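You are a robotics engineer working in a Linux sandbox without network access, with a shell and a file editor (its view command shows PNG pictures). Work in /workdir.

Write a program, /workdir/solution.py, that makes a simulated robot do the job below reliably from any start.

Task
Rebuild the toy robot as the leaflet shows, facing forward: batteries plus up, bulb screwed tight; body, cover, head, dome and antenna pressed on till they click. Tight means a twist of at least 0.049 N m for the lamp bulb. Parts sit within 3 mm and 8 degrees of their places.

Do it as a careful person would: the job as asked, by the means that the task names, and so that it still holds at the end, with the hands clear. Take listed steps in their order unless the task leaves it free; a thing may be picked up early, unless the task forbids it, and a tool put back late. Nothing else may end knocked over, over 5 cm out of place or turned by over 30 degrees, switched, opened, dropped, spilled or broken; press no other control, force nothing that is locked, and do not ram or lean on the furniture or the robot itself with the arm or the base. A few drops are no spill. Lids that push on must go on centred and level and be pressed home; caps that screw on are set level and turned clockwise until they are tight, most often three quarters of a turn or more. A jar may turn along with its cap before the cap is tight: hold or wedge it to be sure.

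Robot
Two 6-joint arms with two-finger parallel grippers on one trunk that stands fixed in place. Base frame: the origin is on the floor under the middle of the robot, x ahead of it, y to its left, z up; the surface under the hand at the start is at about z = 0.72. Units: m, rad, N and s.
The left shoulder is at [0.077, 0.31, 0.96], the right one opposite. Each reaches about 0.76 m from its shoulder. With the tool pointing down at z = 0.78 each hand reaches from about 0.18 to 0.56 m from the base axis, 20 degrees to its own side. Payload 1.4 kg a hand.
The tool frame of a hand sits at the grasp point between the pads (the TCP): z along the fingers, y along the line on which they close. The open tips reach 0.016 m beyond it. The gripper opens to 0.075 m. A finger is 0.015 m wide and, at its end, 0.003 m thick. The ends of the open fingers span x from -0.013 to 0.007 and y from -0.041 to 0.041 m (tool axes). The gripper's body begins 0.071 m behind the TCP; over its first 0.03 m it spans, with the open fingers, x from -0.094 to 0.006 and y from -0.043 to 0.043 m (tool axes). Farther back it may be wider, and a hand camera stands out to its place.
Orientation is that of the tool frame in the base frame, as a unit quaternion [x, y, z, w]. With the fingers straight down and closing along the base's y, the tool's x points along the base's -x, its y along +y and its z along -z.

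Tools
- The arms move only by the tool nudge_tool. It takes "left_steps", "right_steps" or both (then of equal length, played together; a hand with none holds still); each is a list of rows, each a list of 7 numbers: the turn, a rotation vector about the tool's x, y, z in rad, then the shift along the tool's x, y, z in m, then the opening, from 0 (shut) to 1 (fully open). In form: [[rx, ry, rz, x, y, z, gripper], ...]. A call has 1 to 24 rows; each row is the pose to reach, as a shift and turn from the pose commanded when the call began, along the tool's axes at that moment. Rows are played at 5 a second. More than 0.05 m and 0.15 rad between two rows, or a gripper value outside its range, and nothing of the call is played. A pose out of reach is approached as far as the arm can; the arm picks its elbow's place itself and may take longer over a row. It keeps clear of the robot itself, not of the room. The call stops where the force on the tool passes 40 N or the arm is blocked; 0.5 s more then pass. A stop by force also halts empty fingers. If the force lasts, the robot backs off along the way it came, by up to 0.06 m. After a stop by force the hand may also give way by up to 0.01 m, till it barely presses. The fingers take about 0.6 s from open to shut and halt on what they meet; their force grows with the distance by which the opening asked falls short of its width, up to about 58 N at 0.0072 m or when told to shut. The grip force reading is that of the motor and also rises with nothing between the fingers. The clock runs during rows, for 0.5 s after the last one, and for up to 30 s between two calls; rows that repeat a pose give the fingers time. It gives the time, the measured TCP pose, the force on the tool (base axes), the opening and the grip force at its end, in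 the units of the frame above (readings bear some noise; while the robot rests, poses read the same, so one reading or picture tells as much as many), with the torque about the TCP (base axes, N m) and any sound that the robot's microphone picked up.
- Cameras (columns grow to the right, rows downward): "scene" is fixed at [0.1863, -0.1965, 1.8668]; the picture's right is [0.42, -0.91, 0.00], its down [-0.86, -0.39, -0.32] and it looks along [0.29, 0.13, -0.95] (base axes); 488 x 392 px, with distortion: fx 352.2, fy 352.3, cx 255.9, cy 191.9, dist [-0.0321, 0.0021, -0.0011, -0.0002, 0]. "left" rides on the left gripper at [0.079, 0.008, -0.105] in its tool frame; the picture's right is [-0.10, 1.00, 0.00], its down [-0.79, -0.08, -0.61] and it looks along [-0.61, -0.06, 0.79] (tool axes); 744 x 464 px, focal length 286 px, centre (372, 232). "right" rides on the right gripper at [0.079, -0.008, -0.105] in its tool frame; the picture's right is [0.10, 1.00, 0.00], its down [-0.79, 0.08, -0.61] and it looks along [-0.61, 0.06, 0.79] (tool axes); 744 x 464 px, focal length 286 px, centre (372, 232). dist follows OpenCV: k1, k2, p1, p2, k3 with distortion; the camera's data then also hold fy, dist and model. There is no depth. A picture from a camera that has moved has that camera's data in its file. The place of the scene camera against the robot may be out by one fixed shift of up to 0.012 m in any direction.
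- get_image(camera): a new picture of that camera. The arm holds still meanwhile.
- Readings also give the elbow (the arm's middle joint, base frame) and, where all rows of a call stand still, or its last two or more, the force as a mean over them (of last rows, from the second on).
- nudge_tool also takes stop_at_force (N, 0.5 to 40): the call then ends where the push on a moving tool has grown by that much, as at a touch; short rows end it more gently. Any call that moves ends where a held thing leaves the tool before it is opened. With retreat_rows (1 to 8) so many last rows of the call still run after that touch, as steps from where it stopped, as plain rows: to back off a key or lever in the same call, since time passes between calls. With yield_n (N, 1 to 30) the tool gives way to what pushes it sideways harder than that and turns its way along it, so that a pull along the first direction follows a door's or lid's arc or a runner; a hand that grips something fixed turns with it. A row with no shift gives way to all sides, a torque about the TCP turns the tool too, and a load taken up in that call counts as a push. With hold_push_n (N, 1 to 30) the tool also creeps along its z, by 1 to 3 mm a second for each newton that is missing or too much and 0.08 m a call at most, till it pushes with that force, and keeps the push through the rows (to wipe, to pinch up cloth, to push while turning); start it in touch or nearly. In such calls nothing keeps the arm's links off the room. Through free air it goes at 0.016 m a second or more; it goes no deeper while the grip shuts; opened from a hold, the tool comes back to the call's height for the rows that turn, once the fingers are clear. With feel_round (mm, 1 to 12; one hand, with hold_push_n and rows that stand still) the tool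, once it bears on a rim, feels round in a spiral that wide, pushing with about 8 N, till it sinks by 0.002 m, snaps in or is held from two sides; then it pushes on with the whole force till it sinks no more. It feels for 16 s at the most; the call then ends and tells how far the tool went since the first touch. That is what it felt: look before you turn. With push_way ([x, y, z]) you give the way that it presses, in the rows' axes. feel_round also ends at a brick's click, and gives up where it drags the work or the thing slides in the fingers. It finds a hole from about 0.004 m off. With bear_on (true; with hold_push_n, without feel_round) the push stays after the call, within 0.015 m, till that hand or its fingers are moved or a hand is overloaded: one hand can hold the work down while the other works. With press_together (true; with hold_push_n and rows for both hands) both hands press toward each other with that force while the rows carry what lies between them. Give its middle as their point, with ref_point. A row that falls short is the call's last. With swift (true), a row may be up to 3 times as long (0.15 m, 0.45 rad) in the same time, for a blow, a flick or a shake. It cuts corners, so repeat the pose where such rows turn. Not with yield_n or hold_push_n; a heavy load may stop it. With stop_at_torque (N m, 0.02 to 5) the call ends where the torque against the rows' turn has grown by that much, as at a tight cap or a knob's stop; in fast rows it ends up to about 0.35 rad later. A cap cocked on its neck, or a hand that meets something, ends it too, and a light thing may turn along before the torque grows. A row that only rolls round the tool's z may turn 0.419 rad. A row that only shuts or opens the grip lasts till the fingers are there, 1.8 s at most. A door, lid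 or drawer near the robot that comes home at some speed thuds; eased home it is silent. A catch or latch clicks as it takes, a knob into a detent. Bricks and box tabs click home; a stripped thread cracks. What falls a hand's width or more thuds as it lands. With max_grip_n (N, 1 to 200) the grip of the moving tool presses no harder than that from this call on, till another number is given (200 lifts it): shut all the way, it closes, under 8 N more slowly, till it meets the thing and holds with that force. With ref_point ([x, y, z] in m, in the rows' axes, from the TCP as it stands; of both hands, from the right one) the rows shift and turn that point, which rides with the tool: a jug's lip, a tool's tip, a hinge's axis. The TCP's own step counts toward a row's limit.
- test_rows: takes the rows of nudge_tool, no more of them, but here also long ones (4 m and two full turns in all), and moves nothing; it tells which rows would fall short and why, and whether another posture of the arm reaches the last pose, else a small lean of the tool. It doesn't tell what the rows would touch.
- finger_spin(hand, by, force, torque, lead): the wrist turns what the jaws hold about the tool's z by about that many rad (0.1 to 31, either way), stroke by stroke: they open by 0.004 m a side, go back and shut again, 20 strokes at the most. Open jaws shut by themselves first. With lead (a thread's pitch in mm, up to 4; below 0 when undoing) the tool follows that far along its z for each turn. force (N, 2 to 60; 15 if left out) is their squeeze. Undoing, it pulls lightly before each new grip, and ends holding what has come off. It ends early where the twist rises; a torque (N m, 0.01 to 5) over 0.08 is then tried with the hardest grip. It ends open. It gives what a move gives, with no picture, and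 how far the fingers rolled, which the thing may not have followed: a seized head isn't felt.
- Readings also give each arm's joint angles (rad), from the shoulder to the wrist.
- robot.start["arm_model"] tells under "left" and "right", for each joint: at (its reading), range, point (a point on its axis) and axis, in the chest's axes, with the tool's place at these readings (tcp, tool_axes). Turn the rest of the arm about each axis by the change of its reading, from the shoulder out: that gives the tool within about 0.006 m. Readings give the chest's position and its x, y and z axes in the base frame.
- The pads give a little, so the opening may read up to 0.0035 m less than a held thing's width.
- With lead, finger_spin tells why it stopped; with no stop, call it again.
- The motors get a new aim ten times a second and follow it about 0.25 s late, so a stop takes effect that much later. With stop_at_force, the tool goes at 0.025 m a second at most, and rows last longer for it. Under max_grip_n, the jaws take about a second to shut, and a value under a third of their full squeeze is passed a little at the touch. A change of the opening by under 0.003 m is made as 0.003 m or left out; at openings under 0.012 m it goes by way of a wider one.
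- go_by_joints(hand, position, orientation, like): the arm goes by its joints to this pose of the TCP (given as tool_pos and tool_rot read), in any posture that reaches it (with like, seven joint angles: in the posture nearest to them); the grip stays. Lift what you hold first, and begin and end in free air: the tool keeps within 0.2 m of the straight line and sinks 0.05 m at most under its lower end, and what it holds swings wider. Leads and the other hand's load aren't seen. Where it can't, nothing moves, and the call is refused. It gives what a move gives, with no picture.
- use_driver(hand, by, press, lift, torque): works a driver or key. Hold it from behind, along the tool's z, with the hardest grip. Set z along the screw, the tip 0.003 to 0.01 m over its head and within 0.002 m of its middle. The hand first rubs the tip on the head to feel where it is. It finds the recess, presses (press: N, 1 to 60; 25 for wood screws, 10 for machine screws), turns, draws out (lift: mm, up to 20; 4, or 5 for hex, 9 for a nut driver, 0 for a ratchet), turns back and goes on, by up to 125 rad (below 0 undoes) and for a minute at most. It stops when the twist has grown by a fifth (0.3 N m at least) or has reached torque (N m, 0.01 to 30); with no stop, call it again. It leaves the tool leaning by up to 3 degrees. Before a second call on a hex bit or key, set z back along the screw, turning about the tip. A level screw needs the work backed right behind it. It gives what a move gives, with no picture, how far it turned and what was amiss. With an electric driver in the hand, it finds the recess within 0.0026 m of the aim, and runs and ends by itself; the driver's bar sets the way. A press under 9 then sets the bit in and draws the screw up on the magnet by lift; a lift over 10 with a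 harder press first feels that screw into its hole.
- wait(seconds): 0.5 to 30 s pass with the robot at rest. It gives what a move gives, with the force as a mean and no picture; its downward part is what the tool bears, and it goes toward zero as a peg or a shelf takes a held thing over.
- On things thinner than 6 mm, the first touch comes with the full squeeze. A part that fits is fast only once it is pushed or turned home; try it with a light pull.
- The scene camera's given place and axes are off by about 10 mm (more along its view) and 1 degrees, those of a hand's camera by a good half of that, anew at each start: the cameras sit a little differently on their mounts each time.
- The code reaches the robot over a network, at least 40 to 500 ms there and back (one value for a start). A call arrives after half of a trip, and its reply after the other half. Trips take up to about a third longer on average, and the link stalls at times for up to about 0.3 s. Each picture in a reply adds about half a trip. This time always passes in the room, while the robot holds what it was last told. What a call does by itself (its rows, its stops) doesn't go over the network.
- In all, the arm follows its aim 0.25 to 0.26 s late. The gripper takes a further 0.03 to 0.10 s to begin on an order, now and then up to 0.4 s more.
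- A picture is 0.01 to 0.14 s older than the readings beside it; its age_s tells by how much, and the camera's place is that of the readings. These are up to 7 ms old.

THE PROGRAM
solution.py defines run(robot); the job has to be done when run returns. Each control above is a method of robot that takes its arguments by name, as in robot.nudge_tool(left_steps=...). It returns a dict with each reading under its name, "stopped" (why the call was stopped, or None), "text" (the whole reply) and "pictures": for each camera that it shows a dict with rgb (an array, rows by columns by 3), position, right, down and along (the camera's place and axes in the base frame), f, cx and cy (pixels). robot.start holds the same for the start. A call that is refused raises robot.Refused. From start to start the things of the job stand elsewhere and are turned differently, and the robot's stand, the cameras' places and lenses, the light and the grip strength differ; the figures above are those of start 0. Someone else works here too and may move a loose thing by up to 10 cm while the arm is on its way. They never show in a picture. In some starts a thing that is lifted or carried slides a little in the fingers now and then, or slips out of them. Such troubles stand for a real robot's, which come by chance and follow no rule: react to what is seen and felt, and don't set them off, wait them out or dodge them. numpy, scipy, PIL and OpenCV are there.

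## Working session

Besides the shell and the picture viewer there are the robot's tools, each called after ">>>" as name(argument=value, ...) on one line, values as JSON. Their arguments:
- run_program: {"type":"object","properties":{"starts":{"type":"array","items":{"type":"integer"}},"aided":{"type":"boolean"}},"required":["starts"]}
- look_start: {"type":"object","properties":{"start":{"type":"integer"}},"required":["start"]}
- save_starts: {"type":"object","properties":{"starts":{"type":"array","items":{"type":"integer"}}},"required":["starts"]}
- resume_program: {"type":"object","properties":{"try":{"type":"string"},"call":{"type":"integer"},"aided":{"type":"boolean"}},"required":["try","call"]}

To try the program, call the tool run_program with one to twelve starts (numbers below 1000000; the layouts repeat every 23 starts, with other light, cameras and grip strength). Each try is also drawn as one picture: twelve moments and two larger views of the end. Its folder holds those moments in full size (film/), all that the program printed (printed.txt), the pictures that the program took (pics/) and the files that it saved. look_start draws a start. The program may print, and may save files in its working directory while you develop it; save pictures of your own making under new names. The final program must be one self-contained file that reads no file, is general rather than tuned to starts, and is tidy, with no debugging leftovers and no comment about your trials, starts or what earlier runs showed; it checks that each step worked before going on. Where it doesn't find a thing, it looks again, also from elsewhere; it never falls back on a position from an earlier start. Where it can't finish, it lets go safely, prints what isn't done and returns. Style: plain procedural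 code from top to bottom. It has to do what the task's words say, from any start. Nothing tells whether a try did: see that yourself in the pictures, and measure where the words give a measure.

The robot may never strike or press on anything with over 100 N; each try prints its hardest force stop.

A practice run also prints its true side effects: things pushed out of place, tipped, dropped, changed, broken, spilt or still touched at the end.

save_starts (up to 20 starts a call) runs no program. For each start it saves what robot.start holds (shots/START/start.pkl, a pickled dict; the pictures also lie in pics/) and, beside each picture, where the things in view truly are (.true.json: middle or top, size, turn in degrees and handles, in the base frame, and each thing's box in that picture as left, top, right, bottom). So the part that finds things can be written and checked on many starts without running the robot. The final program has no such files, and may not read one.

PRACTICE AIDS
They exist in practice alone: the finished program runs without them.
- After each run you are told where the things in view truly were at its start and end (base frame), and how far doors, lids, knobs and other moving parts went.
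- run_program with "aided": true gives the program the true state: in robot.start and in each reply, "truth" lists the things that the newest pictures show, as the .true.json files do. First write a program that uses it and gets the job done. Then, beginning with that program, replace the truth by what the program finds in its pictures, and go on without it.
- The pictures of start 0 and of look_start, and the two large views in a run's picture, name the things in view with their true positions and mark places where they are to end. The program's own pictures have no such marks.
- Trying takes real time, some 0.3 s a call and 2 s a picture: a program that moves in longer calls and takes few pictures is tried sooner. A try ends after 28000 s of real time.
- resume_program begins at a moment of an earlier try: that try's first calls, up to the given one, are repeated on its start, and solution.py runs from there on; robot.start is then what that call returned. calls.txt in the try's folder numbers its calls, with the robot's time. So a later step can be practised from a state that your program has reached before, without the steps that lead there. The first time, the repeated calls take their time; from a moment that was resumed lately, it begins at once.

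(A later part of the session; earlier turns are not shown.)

View /workdir/runs/024_start66/film.png

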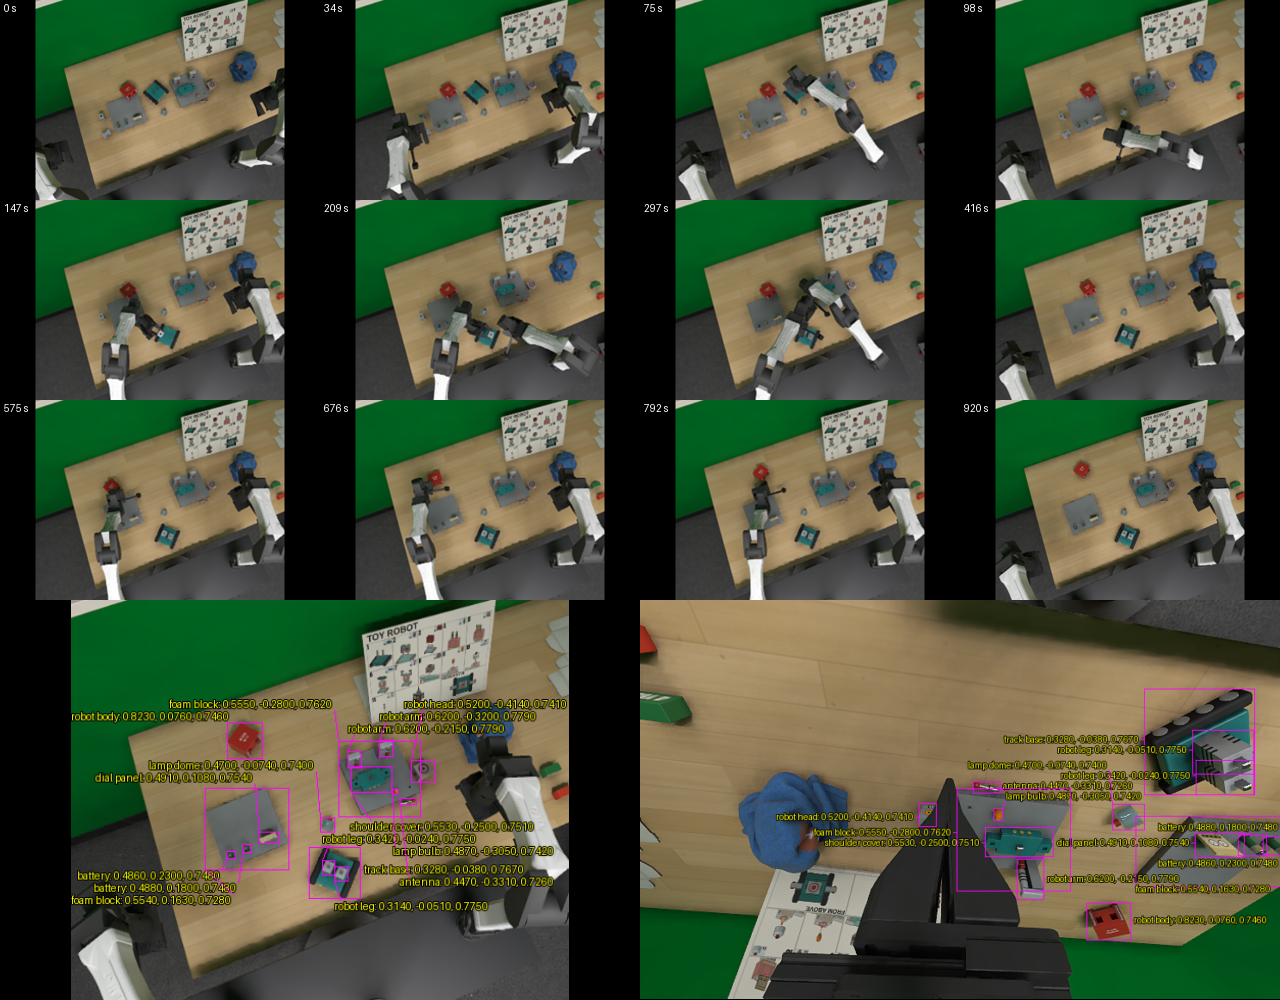

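```bash
cd /workdir; cat dev/st.py; cat src/e_room.py; cat dev/t_plan.py
```

```text
exec(compile(open('/workdir/dev/full.py').read(),'/workdir/dev/full.py','exec'));exec(open('/workdir/dev/tools.py').read())
import glob
def lean(T): return np.degrees(np.arccos(np.clip(-T[...,2,2],-1,1)))
def load(run,k):
    d=sorted(glob.glob(f'/workdir/runs/*{run}'))[-1]
    c,n,a,f,e=pickle.load(open(f'{d}/state_{k}.pkl','rb'));now.clear();now.update(n,robot=None,reply={});arms.clear();arms.update(a);frames.clear();frames.update(f);errors.update(e);now['failed']=[];now['clicked']=False;[a.setdefault('trail',[]) for a in arms.values()]
def gaps(balls,skip=()):
    out={n:round(float(np.min(gap_to(shape(n),where(n),balls)))*1e3,1) for n in known() if n not in skip}
    if 'shop' in now: out['shop']=round(float(np.min(gap_to(shape('shop'),now['shop'],balls)))*1e3,1)
    out['table']=round(float((balls[...,2]-balls[...,3]).min()-TABLE)*1e3,1)
    return {k:v for k,v in out.items() if v<29}
def load_at(run,k,call,held=None):
    """state at the start of step k, with arms and things as they were at the last picture before call"""
    load(run,k);d=sorted(glob.glob(f'/workdir/runs/*{run}'))[-1];REC,SNAP=pickle.load(open(d+'/rec.pkl','rb'))
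    r=[r for r in REC if r[0]==call+1][0];c=max(k for k in SNAP if k<=call);W=SNAP[c][2]
    for h in SIDE: arms[h].update(aim=r[4][h][0],q=r[4][h][1],width=SNAP[c][3][h],opening=SNAP[c][3][h])
    for n in FOAMS+PARTS:
        if n in W:
            if n not in frames: enter(n,'room',W[n],spread(1,1))
            if held and n==held[0]: frames[n].update(on=held[1],pose=inv(W[held[1]])@W[n],width=arms[held[1]]['width'])
            else: frames[n]['pose']=inv(where(frames[n]['on']))@W[n]
def why(h,q):
    b=np.concatenate([placed(tool_at(h,q),hand_balls(h)),arm_balls(h,q)],-2);x,z=b[:,0]-b[:,3],b[:,2]-b[:,3]
    return np.round(tool_at(h,q)[:3,3],3),gaps(b,riding(h)),'all %.1f'%(gap_to_room(b,riding(h))*1e3),'arm %.1f'%(gap_to_arm(OTHER[h],arms[OTHER[h]]['q'],b)*1e3)
def picture(run,call):
    d=sorted(glob.glob(f'/workdir/runs/*{run}'))[-1];REC,SNAP=pickle.load(open(d+'/rec.pkl','rb'))
    calls=[r[0] for r in REC if r[1]=='get_image'];files=sorted(glob.glob(d+'/pics/*.png'),key=lambda f:int(os.path.basename(f).split('_')[0]))[-len(calls):]
    rgb=np.ascontiguousarray(cv2.imread(files[calls.index(call)])[:,:,::-1]);h,v=SNAP[call][:2];g=wood_balance(rgb)
    return make_view(dict(rgb=rgb,f=v['f'],cx=v['centre'][0]+.5,cy=v['centre'][1]+.5),arms[h]['gain'] if g is None else g),h,rgb


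# ---------------------------------------------------------------- Keeping clear of things

AMPLE = 0.03
APART = 0.01  # more room between the two arms
PLATE = (0.16, 0.86)  # how far forward and up the plate goes on which the arms stand
CHANCE = np.random.default_rng(1)


@functools.cache
def gripper_balls(opening):
    """Balls (x, y, z, radius) that fill the fingers and then the gripper's body and camera, for an opening in mm."""
    balls = []
    for z, count in ((13.5, 4), (9.5, 5), (5, 5), (0, 5), (-6, 5), (-13, 5), (-22, 4), (-32, 4), (-44, 3), (-57, 4)):
        x, inner, outer = np.reshape([np.interp(-z, -FINGER[:, 0], column) for column in FINGER[:, 1:].T], (2, 3)).T
        radius = (outer - inner) / 2
        ends = np.c_[x + radius * BOTH, inner + radius + opening / 2, [z, z], radius]
        balls += [ball * [1, s, 1, 1] for ball in np.linspace(*ends, count) for s in BOTH]
    balls += [(x, y, -77, 16) for x in (-80, -56, -32, -8) for y in (-34, -12, 12, 34)]
    balls += [(x, y, -60, 8) for x in (-84, -68) for y in np.linspace(-1, 1, 6) * max(30, opening / 2 + 13)]
    balls += [(-44, 0, z, 34) for z in (-110, -140, -170)] + [(0, 0, -105, 15), (25, 0, -108, 15), (52, 0, -112, 16), (88, 0, -116, 24)]
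    return np.array(balls) * MM


def depth_of(kind, grips):
    """How far back from each grip the fingers are clear of the thing."""
    model = model_of(kind)
    x, _, z, _ = np.moveaxis(placed(inv(grips), np.pad(np.vstack([model['skin'][:150, :3], model['corners']]), ((0, 0), (0, 1)))), -1, 0)
    return np.where(x < 9 * MM, 15 * MM + np.minimum(x + 7 * MM, 0) - z, 0).max(-1)


def back_of(kind, grips):
    """From how far back the hand sets out for each grip."""
    return np.maximum(depth_of(kind, grips) + 0.012, 0.03)


def placed(T, balls):
    points = balls[:, :3] @ np.swapaxes(T[..., :3, :3], -1, -2) + T[..., None, :3, 3]
    return np.concatenate([points, np.broadcast_to(balls[:, 3:], points.shape[:-1] + (1,))], -1)


def thing_balls(name):
    points = np.vstack([shape(name)['skin'][:60, :3], shape(name)['corners'][::len(shape(name)['corners']) // 24 + 1]])
    return np.c_[points, np.zeros(len(points))]


def hand_balls(hand):
    """The gripper and what it holds, in the tool's frame."""
    load = [placed(frames[name]['pose'], thing_balls(name)) for name in riding(hand)]
    return np.vstack([gripper_balls(round(arms[hand]['width'] / MM))] + load)


def arm_balls(hand, q):
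    links = link_poses(hand, q + joint_error(hand, q))
    elbow, wrist, last = (links[i][..., :3, 3] for i in (2, 3, 4))
    points = np.stack([elbow + (wrist - elbow) * k / 4 for k in range(5)] + [last], -2)
    motors = placed(links[3], np.array([(60, 0, -40, 30)]) * MM), placed(links[4], np.array([(70, 0, -5, 36)]) * MM)
    return np.concatenate([np.concatenate([points, np.full(points.shape[:-1] + (1,), 0.045)], -1), *motors], -2)


def all_balls(hand, q):
    return np.concatenate([placed(tool_at(hand, q), hand_balls(hand)), arm_balls(hand, q)], -2)


def gap_to(model, T, balls):
    """The least distance from each set of balls to a model at T, up to an ample one."""
    flat, prisms = balls.reshape(-1, 4), model['prisms'].T[..., None]
    points, gap = T[:3, :3].T @ flat[:, :3].T + inv(T)[:3, 3:], np.full(len(flat), AMPLE)
    low, high = model['corners'].min(0)[:, None], model['corners'].max(0)[:, None]
    near = np.flatnonzero(np.maximum(low - points, points - high).max(0) < flat[:, 3] + AMPLE)
    x, y, z = np.abs(points[:, None, near] - prisms[:3]) - prisms[3:6]
    side = np.sqrt(np.maximum(x, 0) ** 2 + np.maximum(y, 0) ** 2) + np.minimum(np.maximum(x, y), 0) - prisms[6]
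    distance = np.sqrt(np.maximum(side, 0) ** 2 + np.maximum(z, 0) ** 2) + np.minimum(np.maximum(side, z), 0)
    gap[near] = np.minimum(AMPLE, distance.min(0) - flat[near, 3])
    return gap.reshape(balls.shape[:-1]).min(-1)


def gap_to_room(balls, leave_out=()):
    """The same to the table, the robot's plate and shoulders, and all that stands about."""
    x, y, z, radius = np.moveaxis(balls, -1, 0)
    plate = np.max([x - PLATE[0], z - PLATE[1], 0.71 * (x + z - sum(PLATE))], 0)
    shoulders = np.maximum(np.hypot(x - 0.06, np.abs(y) - 0.3) - 0.05, z - 1.05)
    gap = np.minimum((np.min([z - TABLE, plate, shoulders], 0) - radius).min(-1), AMPLE)
    low, high = np.array([((along - radius).min(), (along + radius).max()) for along in (x, y, z)]).T
    for name in known() + ['shop'] * ('shop' in now):
        T = now['shop'] if name == 'shop' else where(name)
        middle = apply(T, shape(name)['middle'])
        if name not in leave_out and np.linalg.norm(middle - np.clip(middle, low, high)) < shape(name)['radius'] + AMPLE:
            gap = np.minimum(gap, gap_to(shape(name), T, balls))
    return gap


def gap_to_arm(hand, q, balls):
    """The same to an arm at these joint angles."""
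    own = hand_balls(hand)
    own = np.vstack([placed(tool_at(hand, q), own[(own[:, 3] > 0.005) | (np.arange(len(own)) % 5 == 0)]), arm_balls(hand, q)])
    flat = balls.reshape(-1, 4)
    gap = np.full(len(flat), AMPLE)
    reach = flat[:, 3:] + 0.045 + APART + AMPLE
    near = np.flatnonzero(((flat[:, :3] > own[:, :3].min(0) - reach) & (flat[:, :3] < own[:, :3].max(0) + reach)).all(1))
    gap[near] = np.minimum(AMPLE, (cdist(flat[near, :3], own[:, :3]) - own[:, 3]).min(1) - flat[near, 3] - APART)
    return gap.reshape(balls.shape[:-1]).min(-1)


def gap_at(hand, q, other_arm=True):
    """How clear of everything the arm, with its jaws and load as they are, would be at these joint angles."""
    balls = all_balls(hand, q)
    gap = gap_to_room(balls, riding(hand) + riding(OTHER[hand]))
    return np.minimum(gap, gap_to_arm(OTHER[hand], arms[OTHER[hand]]['q'], balls)) if other_arm else gap


def travel_of(a, b):
    """About how far (m) the gripper goes between two sets of joint angles."""
    return np.linalg.norm((a - b) * [0.45, 0.45, 0.35, 0.2, 0.17, 0.1], axis=-1)


def find_way(hand, goal, margin):
    """Closely spaced joint angles that lead clear of everything to the goal, and the gap at each; None if there is no way."""
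    ends = np.array([arms[hand]['q'], goal])
    tools, end_gaps = tool_at(hand, ends), gap_at(hand, ends)
    if end_gaps[1] < -2 * MM:
        return None
    inward = unit((shoulder(hand) - tools[:, :3, 3]) * [1, 1, 0])
    asides = [shift(inward * back + [0, 0, up]) @ tools for up in (0.02, 0.05, 0.1, 0.17) for back in (0, 0.04, 0.12)]
    asides += [tools @ rise(-back) for back in (0.03, 0.07, 0.12)]
    raised = [ends + angle * np.array([0, -1, 0.6, 0, 0, 0]) for angle in (0.1, 0.25)]
    strays = ends[0] + CHANCE.random((50, 1)) * (ends[1] - ends[0]) + CHANCE.normal([0, -0.4, 0.1, 0, 0, 0], 0.3, (50, 6))
    nodes = np.vstack([joints_for(hand, np.vstack(asides)), *raised, strays, *arms[hand]['trail']])
    nodes = nodes[leeway(nodes) > 0.05]
    nodes = np.vstack([ends, nodes[gap_at(hand, nodes) > min(0.008, end_gaps.min())]])
    cost, legs = travel_of(nodes[:, None], nodes) + 0.04, {}
    for _ in range(150):
        came_from, route = dijkstra(cost, indices=1, return_predecessors=True)[1], [0]
        while route[-1] > 1 or len(route) == 1:
            route.append(came_from[route[-1]])
        if route[-1] < 0:
            return None
        for a, b in zip(route, route[1:]):
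            if (a, b) not in legs:
                q = np.linspace(nodes[a], nodes[b], int(travel_of(nodes[a], nodes[b]) / 0.008) + 2)[1:]
                legs[a, b] = q, gap_at(hand, q)
                needed = np.minimum(margin, (end_gaps - 2 * MM + 8 * margin * travel_of(q[:, None], ends)).min(1))
                if (legs[a, b][1] < needed).any():
                    cost[a, b] = cost[b, a] = np.inf
                    break
        else:
            return [np.concatenate(part) for part in zip(*[legs[leg] for leg in zip(route, route[1:])])]
    return None
"""[ONLY=kinds DX= DROP=n SEED=] t_plan.py layouts...  offline planner; DROP puts the part at random"""
exec(compile(open('/workdir/dev/full.py').read(),'/workdir/dev/full.py','exec'));exec(open('/workdir/dev/tools.py').read());exec(open('/workdir/dev/layout.py').read())
def lean(T): return np.degrees(np.arccos(-T[2,2]))
ERR=int(os.environ.get('ERR',0));only=os.environ.get('ONLY');DROP=int(os.environ.get('DROP',0));ch=np.random.default_rng(int(os.environ.get('SEED',0)))
def solve(n,step):
    o='';p=plan(n,step)
    for k in range(5):
        if p: break
        w=way_out(n,step)
        if not w: break
        if w[1]:
            s=w[1];m=middle_of(w[0]);frames[w[0]].setdefault('origin',m)
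            for x in carried(w[0]): frames[x]['pose']=s['move']@where(x)
            o+=f"{'PULL' if s['width']>0 else 'PUSH'} {w[0]} {np.round(s['way'][:2],1)} c{s['cost']:.1f} "
        else:
            p=plan(w[0],None);o+=f"PARK {w[0]} "
            if p: frames[w[0]]['pose']=p['target']
        p=plan(n,step)
    if not p: return o+'NONE'
    o+=f"{p['cost']:.1f}"
    for k in range(6):
        o+=f" {p['hand'][0]}{p['width']*1e3:.0f}:{lean(where(n)@p['turn']@p['grip']):.0f}>{lean(p['target']@p['grip']):.0f}"
        if p['last']: break
        frames[n]['pose']=p['target'];p=plan(n,step)
        if not p: return o+' LOST'
    return o
def drop(n):
    kind=kind_of(n)
    while True:
        way=WAYS[kind][ch.integers(len(WAYS[kind]))]
        if (way==UP and kind in('panel','arm','bulb')) or (kind=='arm' and way==(Y,90)): continue
        x,y=ch.uniform(.27,.6),ch.uniform(-.42,.26);yaw=ch.uniform(0,360)
        T=shift([x,y,0])@turn(2,yaw*DEG)@lying(kind,way);g=ground_under(apply(T,shape(n)['corners']))
        if np.ptp(g): continue
        T=rise(g[0])@T
        if min(gap_to(shape(o),where(o),placed(rise(.002)@T,thing_balls(n))) for o in known() if o!=n)>0.001: frames[n]['pose']=T;return f'{way} {x:.3f} {y:.3f} {yaw:.0f} z{g[0]:.3f}'
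if __name__=='__main__':
  for s in map(int,sys.argv[1:]):
    load(s);D=shift([float(os.environ.get('DX',0)),0,0]) if not ERR else shift([ch.uniform(-.022,.022),ch.uniform(-.012,.012),0]);[frames[n].update(pose=D@where(n)) for n in known()];now['shop']=D@now['shop'];[errors.update({h+' offset':ERR*ch.normal(0,[.7,.7,.7,2.5,2.5,2.5])*DEG}) for h in SIDE];t0=time.process_time();out=[];done=set()
    for step in STEPS:
        if step in HEADINGS:
            m=shift(middle_of('base'));M=m@turn(2,askew(HEADINGS[step]))@inv(m)
            for x in done: frames[x]['pose']=M@where(x)
        names=sorted([n for n in known() if kind_of(n)==step[0] and n not in done],key=lambda n:middle_of(n)[0])
        if not names: n=[p for p in PARTS if kind_of(p)==step[0] and p not in frames][0];enter(n,'room',np.eye(4),spread(1,1));out.append('-')
        else:
            n=names[0]
            if not only or step[0] in only:
                for k in range(DROP):
                    b=beliefs();d=drop(n);print(s,n,d,'|',solve(n,step),flush=True);go_back_to(*b);[frames[x].pop('origin',0) for x in known()]
                if not DROP: out.append(f'{step[0][:4]} {solve(n,step)}')
        done.add(n);frames[n]['step']=step;frames[n]['pose']=where(step[1])@seat_of(step)
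    print(s,np.round(D[:2,3]*1e3),np.round(np.degrees([errors[h+' offset'][3] for h in SIDE])),'cpu%.0f'%(time.process_time()-t0),' | '.join(out),flush=True)
```

```bash
cd /workdir; cat src/a_geometry.py src/f_motion.py
```

```text
"""Rebuilds the toy robot from its leaflet with two soft arms and their hand cameras.

The parts are found by fitting their shapes to the pictures. One filter holds their places together with the
errors of the arms and cameras. Each part is picked up, regripped on the table if need be, lined up over its
seat under both cameras, put in and checked.
"""
import contextlib
import functools
import itertools

import cv2
import numpy as np
from scipy.optimize import lsq_linear
from scipy.sparse.csgraph import dijkstra
from scipy.spatial import ConvexHull
from scipy.spatial.distance import cdist
from scipy.spatial.transform import Rotation

MM, DEG = 0.001, np.pi / 180
TABLE = 0.72
SIDE = {'left': 1.0, 'right': -1.0}
OTHER = {'left': 'right', 'right': 'left'}


# ---------------------------------------------------------------- Poses (4 x 4) and twists (turn, then shift)

def unit(v):
    return v / (np.linalg.norm(v, axis=-1, keepdims=True) + 1e-12)


def shift(v):
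    v = np.asarray(v, float)
    T = np.tile(np.eye(4), v.shape[:-1] + (1, 1))
    T[..., :3, 3] = v
    return T


def rise(height):
    return shift(np.multiply.outer(height, [0, 0, 1.0]))


def turn(axis, angle):
    T = np.tile(np.eye(4), np.shape(angle) + (1, 1))
    i, j = (axis + 1) % 3, (axis + 2) % 3
    T[..., i, i] = T[..., j, j] = np.cos(angle)
    T[..., j, i] = np.sin(angle)
    T[..., i, j] = -T[..., j, i]
    return T


def pose(R, p):
    T = shift(p)
    T[..., :3, :3] = R[..., :3, :3]
    return T


def inv(T):
    R = np.swapaxes(T[..., :3, :3], -1, -2)
    return pose(R, -(R @ T[..., :3, 3:])[..., 0])


def apply(T, points):
    return points @ T[:3, :3].T + T[:3, 3]


def skew(v):
    return np.array([[0, -v[2], v[1]], [v[2], 0, -v[0]], [-v[1], v[0], 0]])


def twist(d):
    return pose(cv2.Rodrigues(np.array(d[:3], float))[0], d[3:])


def untwist(T):
    R = T[:3, :3]
    sine = np.array([R[2, 1] - R[1, 2], R[0, 2] - R[2, 0], R[1, 0] - R[0, 1]]) / 2
    return np.r_[sine if np.trace(R) > 2.9999 else cv2.Rodrigues(R.copy())[0][:, 0], T[:3, 3]]


def angle_of(T):
    return np.arccos(np.clip((T[..., 0, 0] + T[..., 1, 1] + T[..., 2, 2] - 1) / 2, -1, 1))


def adjoint(T):
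    A = np.zeros((6, 6))
    A[:3, :3] = A[3:, 3:] = T[:3, :3]
    A[3:, :3] = skew(T[:3, 3]) @ T[:3, :3]
    return A


def spread(degrees, millimetres):
    """The covariance of a twist."""
    return np.diag(np.r_[np.ones(3) * degrees * DEG, np.ones(3) * millimetres * MM] ** 2)


def spread_about(T, point, degrees, millimetres):
    """The same for a body at T that turns about one of its points, with the figures given along the room's axes."""
    A = adjoint(pose(T[:3, :3].T, point))
    return A @ spread(degrees, millimetres) @ A.T


# ---------------------------------------------------------------- The arms' joints

LINKS = [((0, 0, 0), 2, 1, 0), ((0.02, 0, 0), 1, 1, 0), ((0, 0, 0.264), 1, 1, -90), ((0.245, 0, 0.06), 1, 1, -90),
         ((0, 0, -0.074), 0, -1, 0), ((0, 0, 0), 2, -1, 0)]  # offset, axis, sense, degrees at a reading of nought
DOWN = np.diag([-1.0, 1, -1, 1])
WRIST_TO_TOOL = np.array([0.044, 0, 0.1663])
TIPS, TIPS_END = np.array([(-1, 0, 12), (-0.6, 0, 15)]) * MM
LOWEST = np.array([-2.4, -1.536, 0.5, -1.536, -1.536, -2.059])
HIGHEST = np.array([2.4, 2.059, 3.054, 1.536, 1.536, 2.059])


def shoulder(hand):
    return np.array([0.06, 0.3 * SIDE[hand], 0.96])


def link_poses(hand, q):
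    """The poses of the six links and of the tool, for joint angles of shape (..., 6)."""
    frames = [shift(shoulder(hand))]
    for i, (offset, axis, sense, nought) in enumerate(LINKS):
        frames.append(frames[-1] @ shift(offset) @ turn(axis, sense * q[..., i] + nought * DEG))
    return frames[1:] + [frames[-1] @ DOWN @ shift(WRIST_TO_TOOL)]


def forward(hand, q):
    return link_poses(hand, q)[6]


def jacobian(hand, q):
    """The twist of the tool, in its own axes, for each joint's turn."""
    frames = link_poses(hand, q)
    back = inv(frames[6])
    return np.array([sense * adjoint(back @ F)[:, axis] for F, (_, axis, sense, _) in zip(frames, LINKS)]).T


def backward(hand, T):
    """The joint angles for tool poses. Out of reach, the elbow comes out straight, which is beyond its range."""
    upper, fore, kink, wrist = 0.264, np.hypot(0.245, 0.06), np.arctan2(0.06, 0.245), 0.074
    x, y, z = np.moveaxis(T[..., :3, 3] - T[..., :3, :3] @ WRIST_TO_TOOL - shoulder(hand), -1, 0)
    swing = np.arctan2(y, x)
    R = turn(2, -swing) @ T
    pitch = np.arctan2(-R[..., 0, 2], -R[..., 2, 2])
    side = -np.arcsin(np.clip(R[..., 1, 2], -1, 1))
    R = turn(0, side) @ turn(1, -pitch) @ R
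    out, up = np.hypot(x, y) - 0.02 + wrist * np.sin(pitch), z + wrist * np.cos(pitch)
    cosine = (out ** 2 + up ** 2 - upper ** 2 - fore ** 2) / (2 * upper * fore)
    bend = np.arccos(np.clip(cosine, -1, 1))
    lean = np.arctan2(out, up) - np.arctan2(fore * np.sin(bend), upper + fore * np.cos(bend))
    return np.stack([swing, lean, bend + kink, pitch + np.pi - lean - bend - kink, side, np.arctan2(R[..., 0, 1], R[..., 1, 1])], -1)


def leeway(q):
    """How far (rad) the joints keep from their ends; below 0 is out of reach."""
    return np.minimum(q - LOWEST, HIGHEST - q).min(-1)


def own_weight(q, weights=((14, 1, (0, 0, 0.17)), (12, 2, (0.16, 0, 0.05)), (4, 4, (0, 0, 0)), (7, 5, (0, 0, -0.07)))):
    """About the torque (N m) on each joint from the arm's weight, or from given weights (N, link, place on it)."""
    frames, torque = link_poses('left', q), np.zeros(q.shape)
    for weight, link, middle in weights:
        point = (frames[link] @ np.r_[middle, 1])[..., :3]
        for i in range(1, min(link, 5) + 1):
            axis, arm = LINKS[i][2] * frames[i][..., :3, LINKS[i][1]], point - frames[i][..., :3, 3]
            torque[..., i] += weight * (axis[..., 1] * arm[..., 0] - axis[..., 0] * arm[..., 1])
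    return torque


def read_joints(hand, reply):
    """The joint angles of a reply, sharpened by its finer reading of the tool's position."""
    a, s = reply[hand + '_joint angles'], -SIDE[hand]
    q = np.array([s * a[0], a[1], a[3], a[4], s * (a[5] - np.pi / 2), s * a[6]])
    J = jacobian(hand, q)[3:]
    miss = apply(inv(forward(hand, q)), np.array(reply[hand + '_tool_pos']))
    return q + J.T @ np.linalg.solve(J @ J.T + 0.003 * np.eye(3), miss)


# ---------------------------------------------------------------- Moving soft arms

STIFFNESS = np.array([80, 80, 80, 10, 10, 10.0])                # N m / rad
FRICTION = np.array([5.5, 7, 4.5, 9, 9.5, 9]) * 1e-3            # how far an unloaded joint trails its aim as it slides
JUMP = np.array([1.2, 3, 3, 1.8, 1.8, 2]) * 1e-3                # how far off a short slide may end
CREEPING = np.array([0.055, 0.01, 0.025, 0.05, 0.035, 0.05])    # the share of a smaller lead that a joint makes up in a second
WEIGHTS = dict(base=5, body=1.4, cover=0.6, head=0.6, leg=0.45, battery=0.23, arm=0.25)  # N
SLIDES = np.array(list(itertools.product((False, True), repeat=6)))
ROW_TIME = 0.2


def leads(hand, q):
    """How far the aim must lead each joint to bear the weights, and how much farther to make it slide."""
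    load = [(WEIGHTS.get(kind_of(name), 0.1), 6, apply(frames[name]['pose'], shape(name)['middle'])) for name in riding(hand)]
    own, load = own_weight(q), own_weight(q, load)
    return arms[hand]['bias'] - (0.04 * own + load) / STIFFNESS, FRICTION + np.abs(own + load) * [0, 0.14, 0.14, 0.07, 0.07, 0] / STIFFNESS


def at_rest(hand):
    """The aim that leaves the joints unstrained where they stand."""
    return arms[hand]['q'] + leads(hand, arms[hand]['q'])[0]


def rows_for(hand, aims):
    steps = inv(forward(hand, arms[hand]['aim'])) @ forward(hand, np.array(aims))
    return [untwist(step).tolist() + [float(np.clip(arms[hand]['opening'] / (75 * MM), 0, 1))] for step in steps]


def play(hand, aims, opening=None, **options):
    """Plays joint aims as rows. After a stop the arm is eased where it stands."""
    arm = arms[hand]
    arm['opening'] = arm['opening'] if opening is None else min(opening, 75 * MM)
    aims, rows = np.clip(aims, LOWEST - [0, 0, 0.1, 0, 0, 0], HIGHEST), []
    for a, b in zip([arm['aim'], *aims], aims):
        step = inv(forward(hand, a)) @ forward(hand, b)
        rows += list(np.linspace(a, b, int(max(np.linalg.norm(step[:3, 3]) / 0.044, angle_of(step) / 0.135)) + 2)[1:])
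    for first in range(0, len(rows), 24):
        reply = now['robot'].nudge_tool(**{hand + '_steps': rows_for(hand, rows[first:first + 24])}, **options)
        take_in(reply)
        arm['aim'] = rows[:first + 24][-1]
        if reply['stopped'] or 'out of reach' in reply['text']:
            ease(hand)
            raise RuntimeError(f'the {hand} arm was stopped ({reply["stopped"] or "out of reach"})')


def ease(hand):
    """Sets the arm's aim to where it stands."""
    arms[hand]['aim'] = np.clip(at_rest(hand), LOWEST - [0, 0, 0.1, 0, 0, 0], HIGHEST)
    T = forward(hand, arms[hand]['aim'])
    try:
        take_in(now['robot'].go_by_joints(hand=hand, position=T[:3, 3].tolist(), orientation=Rotation.from_matrix(T[:3, :3]).as_quat().tolist(),
                                          like=list(now['reply'][hand + '_joint angles'])))
    except now['robot'].Refused:
        print(f'The {hand} arm could not be eased.')


def follow(hand, way, opening=None, **options):
    """Leads the joints along a way by as much as they trail, and leaves them unstrained at its end."""
    arm, (bearing, friction) = arms[hand], leads(hand, way)
    steps, sense = np.diff([arm['q'], *way], axis=0), [np.zeros(6)]
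    for step in steps:
        sense.append(np.clip(sense[-1] + step / 0.003, -1, 1))
    aims = way + bearing + friction * sense[1:]
    play(hand, [*aims, aims[-1], aims[-1], way[-1] + bearing[-1]], opening, **options)
    return np.abs(steps[-5:].sum(0)) > 0.02


def glide(hand, T, pace=0.008, opening=None, **options):
    """Moves the tool in a straight line, by so much a row."""
    start = where(hand)
    change = untwist(inv(start) @ T)
    count = int(max(np.linalg.norm(change[3:]), 0.1 * np.linalg.norm(change[:3])) / pace) + 2
    way = joints_for(hand, np.array([start @ twist(change * (k + 1) / count) for k in range(count)]))
    if leeway(way).min() < -0.02:
        raise RuntimeError(f'a pose is out of the {hand} arm\'s reach')
    follow(hand, way, opening, **options)


def passable(hand, way, then):
    """Asks the robot whether an arm could go this way, and then the other arm that, without meeting each other or its body."""
    way, other = way[np.linspace(len(way) - 1, 0, min(len(way), 20)).astype(int)[::-1]], OTHER[hand]
    rows = {hand + '_steps': rows_for(hand, [*way] + [way[-1]] * len(then)), other + '_steps': rows_for(other, [arms[other]['aim']] * len(way) + [*then])}
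    return 'would meet' not in now['robot'].test_rows(**rows)['text']


def go(hand, goal, opening=None, beside=None):
    """Takes the arm to these joint angles by a clear way, slowly where that is narrow.

    The other arm makes room if it must, unless it is to stay and to go on through the joint angles given as beside.
    """
    arm, other = arms[hand], OTHER[hand]
    if opening is not None and abs(opening - arm['opening']) > 2 * MM and not riding(hand):
        set_jaws(hand, opening)
    found = find_way(hand, goal, 0.018) or find_way(hand, goal, 0.011)
    if found is None or not passable(hand, found[0], beside or []):
        if beside is None and travel_of(arms[other]['q'], home(other)) > 0.03:
            go(other, home(other), beside=[])
            return go(hand, goal, beside=[])
        raise RuntimeError(f'the {hand} arm has no clear way')
    way = np.vstack([arm['q'], found[0]])
    pace = np.minimum(np.clip(1.4 * found[1], 0.01, 0.04), 0.007 + 0.7 * travel_of(way[1:], goal))
    rows = np.r_[0, np.cumsum(travel_of(way[1:], way[:-1]) / pace)]
    times = np.linspace(0, rows[-1], int(rows[-1]) + 2)[1:]
    slid = follow(hand, np.array([np.interp(times, rows, joint) for joint in way.T]).T)
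    if np.abs(arm['q'] - goal).max() > 0.06:
        ease(hand)
        raise RuntimeError(f'the {hand} arm fell short')
    arm.update(bias=arm['bias'] + 0.08 * slid * np.clip(goal - arm['q'], -0.008, 0.008), drag=np.zeros((2, 6)),
               trail=[*arm['trail'][-8:], *way[::len(way) // 8 + 1]])


def home(hand):
    return backward(hand, shift([0.29, 0.4 * SIDE[hand], 0.97]) @ DOWN)


def claim(hand, *tools):
    """Notes where a hand is about to work, and sends the other arm home if that stands close to there."""
    q, other = joints_for(hand, np.array(tools)), OTHER[hand]
    now.update(trying=[(hand, q[0])], worker=hand)
    if gap_to_arm(other, arms[other]['q'], all_balls(hand, q)).min() < 0.028:
        go(other, home(other), beside=[])


def set_jaws(hand, opening, **options):
    play(hand, [arms[hand]['aim']], opening, **options)


def relax(hand):
    """Takes the strain off the joints where they stand. After a click it bears down a little, so as not to pull the catch open."""
    give = point_rates(hand, TIPS)[5] / STIFFNESS
    play(hand, np.linspace(arms[hand]['aim'], at_rest(hand) - 3.0 * give * now['clicked'], 9 if now['clicked'] else 4)[1:])


def point_rates(hand, point):
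    """How each joint turns the tool and shifts one of its points, in the room's axes."""
    q = arms[hand]['q']
    return adjoint(inv(pose(where(hand)[:3, :3].T, point))) @ jacobian(hand, q + joint_error(hand, q))


def miss_of(hand, T, point):
    """The turn and the shift of one of the tool's points that are still to be made, in the room's axes."""
    tool = where(hand)
    return np.r_[untwist(T @ inv(tool))[:3], apply(T, point) - apply(tool, point)]


def inch(hand, miss, rates):
    """Makes up a small miss by sliding as few joints as will do; the others creep, with leads too small to make them jump."""
    arm, (bearing, friction) = arms[hand], leads(hand, arms[hand]['q'])
    counts = np.where(SLIDES.any(1), 7, 18)
    reach = np.where(SLIDES, 0.03, 0.6 * friction * CREEPING * ROW_TIME * counts[:, None])
    scaled = rates * reach[:, None]
    pulls = np.linalg.inv(np.eye(6) + scaled @ np.swapaxes(scaled, 1, 2)) @ miss
    best = np.argmin(pulls @ miss + SLIDES @ np.sum((rates * JUMP) ** 2, 0))
    step, slides, count, start = reach[best] * (pulls[best] @ scaled[best]), SLIDES[best], counts[best], arm['q']
    way, share = ((step > 0).astype(int), np.arange(6)), CREEPING * ROW_TIME * count
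    trail = friction + arm['drag'][way]
    lead = np.where(slides, trail, np.minimum(1.5 * np.abs(step) / share, 0.6 * trail)) * np.sign(step)
    step = np.where(slides, step, lead * share)
    aims = start + bearing + lead + np.outer(np.minimum(np.arange(count) / (count - 4), 1), step)
    play(hand, [*aims, start + bearing + step])
    slid = slides | ((arm['q'] - start - step) * np.sign(step) > 0.002)
    arm['drag'][way] = np.where(slid, np.clip((aims[-1] - bearing - arm['q']) * np.sign(step) - friction, -0.005, 0.008), arm['drag'][way])


def bring(hand, T, point, degrees, millimetres, tries=5):
    """Brings the tool and one of its points this near to a pose."""
    weight = 1 / np.sqrt(np.diag(spread(degrees, millimetres)))
    if np.linalg.norm(miss_of(hand, T, point)[3:]) > 0.007:
        glide(hand, T, 0.005)
    for _ in range(tries):
        if np.linalg.norm(weight * miss_of(hand, T, point)) > 1:
            inch(hand, weight * miss_of(hand, T, point), weight[:, None] * point_rates(hand, point))


def dip(hand, point, depth):
    """Lowers or raises a point of the tool by the shoulder alone. The other joints stick, so it keeps its line."""
    only, step = np.eye(6)[1], -depth / point_rates(hand, point)[5, 1]
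    lead = at_rest(hand) + only * np.sign(step) * (leads(hand, arms[hand]['q'])[1] + arms[hand]['drag'][int(step > 0)])
    play(hand, [lead + only * step * share for share in (0, 0.25, 0.5, 0.75, 1, 1, 1)] + [at_rest(hand) + only * step])


def press(hand, point, force, sway=0.0):
    """Bears straight down with a point of the tool, each joint leading by as much as it will give, and may sway round (both in N)."""
    give, friction = point_rates(hand, point)[3:] / STIFFNESS, leads(hand, arms[hand]['q'])[1]
    aim = at_rest(hand) - force * give[2] - friction * np.tanh(force * give[2] / 0.015)
    sides = sway * np.array([(np.cos(a), np.sin(a)) for a in np.arange(12) * np.pi / 5]) @ give[:2]
    circle = aim + sides + FRICTION * np.tanh(sides / 0.004) if sway else []
    play(hand, [*np.linspace(arms[hand]['aim'], aim, 5)[1:], *circle, aim, aim])


def push_along(hand, goal, way):
    """Pushes with the fingertips along a way to a pose, a little harder each time that they stick."""
    force, before = 0.5, np.inf
    for _ in range(22):
        left = miss_of(hand, goal, TIPS_END)[3:] @ way
        if left < 3 * MM:
            break
        force, before = min(force + (before - left < 3.5 * MM), 12), left
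        q = joints_for(hand, shift(-way * max(left - 8 * MM, 0)) @ goal)
        (bearing, friction), lead = leads(hand, q), force * way @ point_rates(hand, TIPS_END)[3:] / STIFFNESS
        aim = q + bearing + lead + friction * np.tanh((q - arms[hand]['q'] + lead) / 0.006)
        play(hand, [*np.linspace(arms[hand]['aim'], aim, 4)[1:], aim])
    relax(hand)
```

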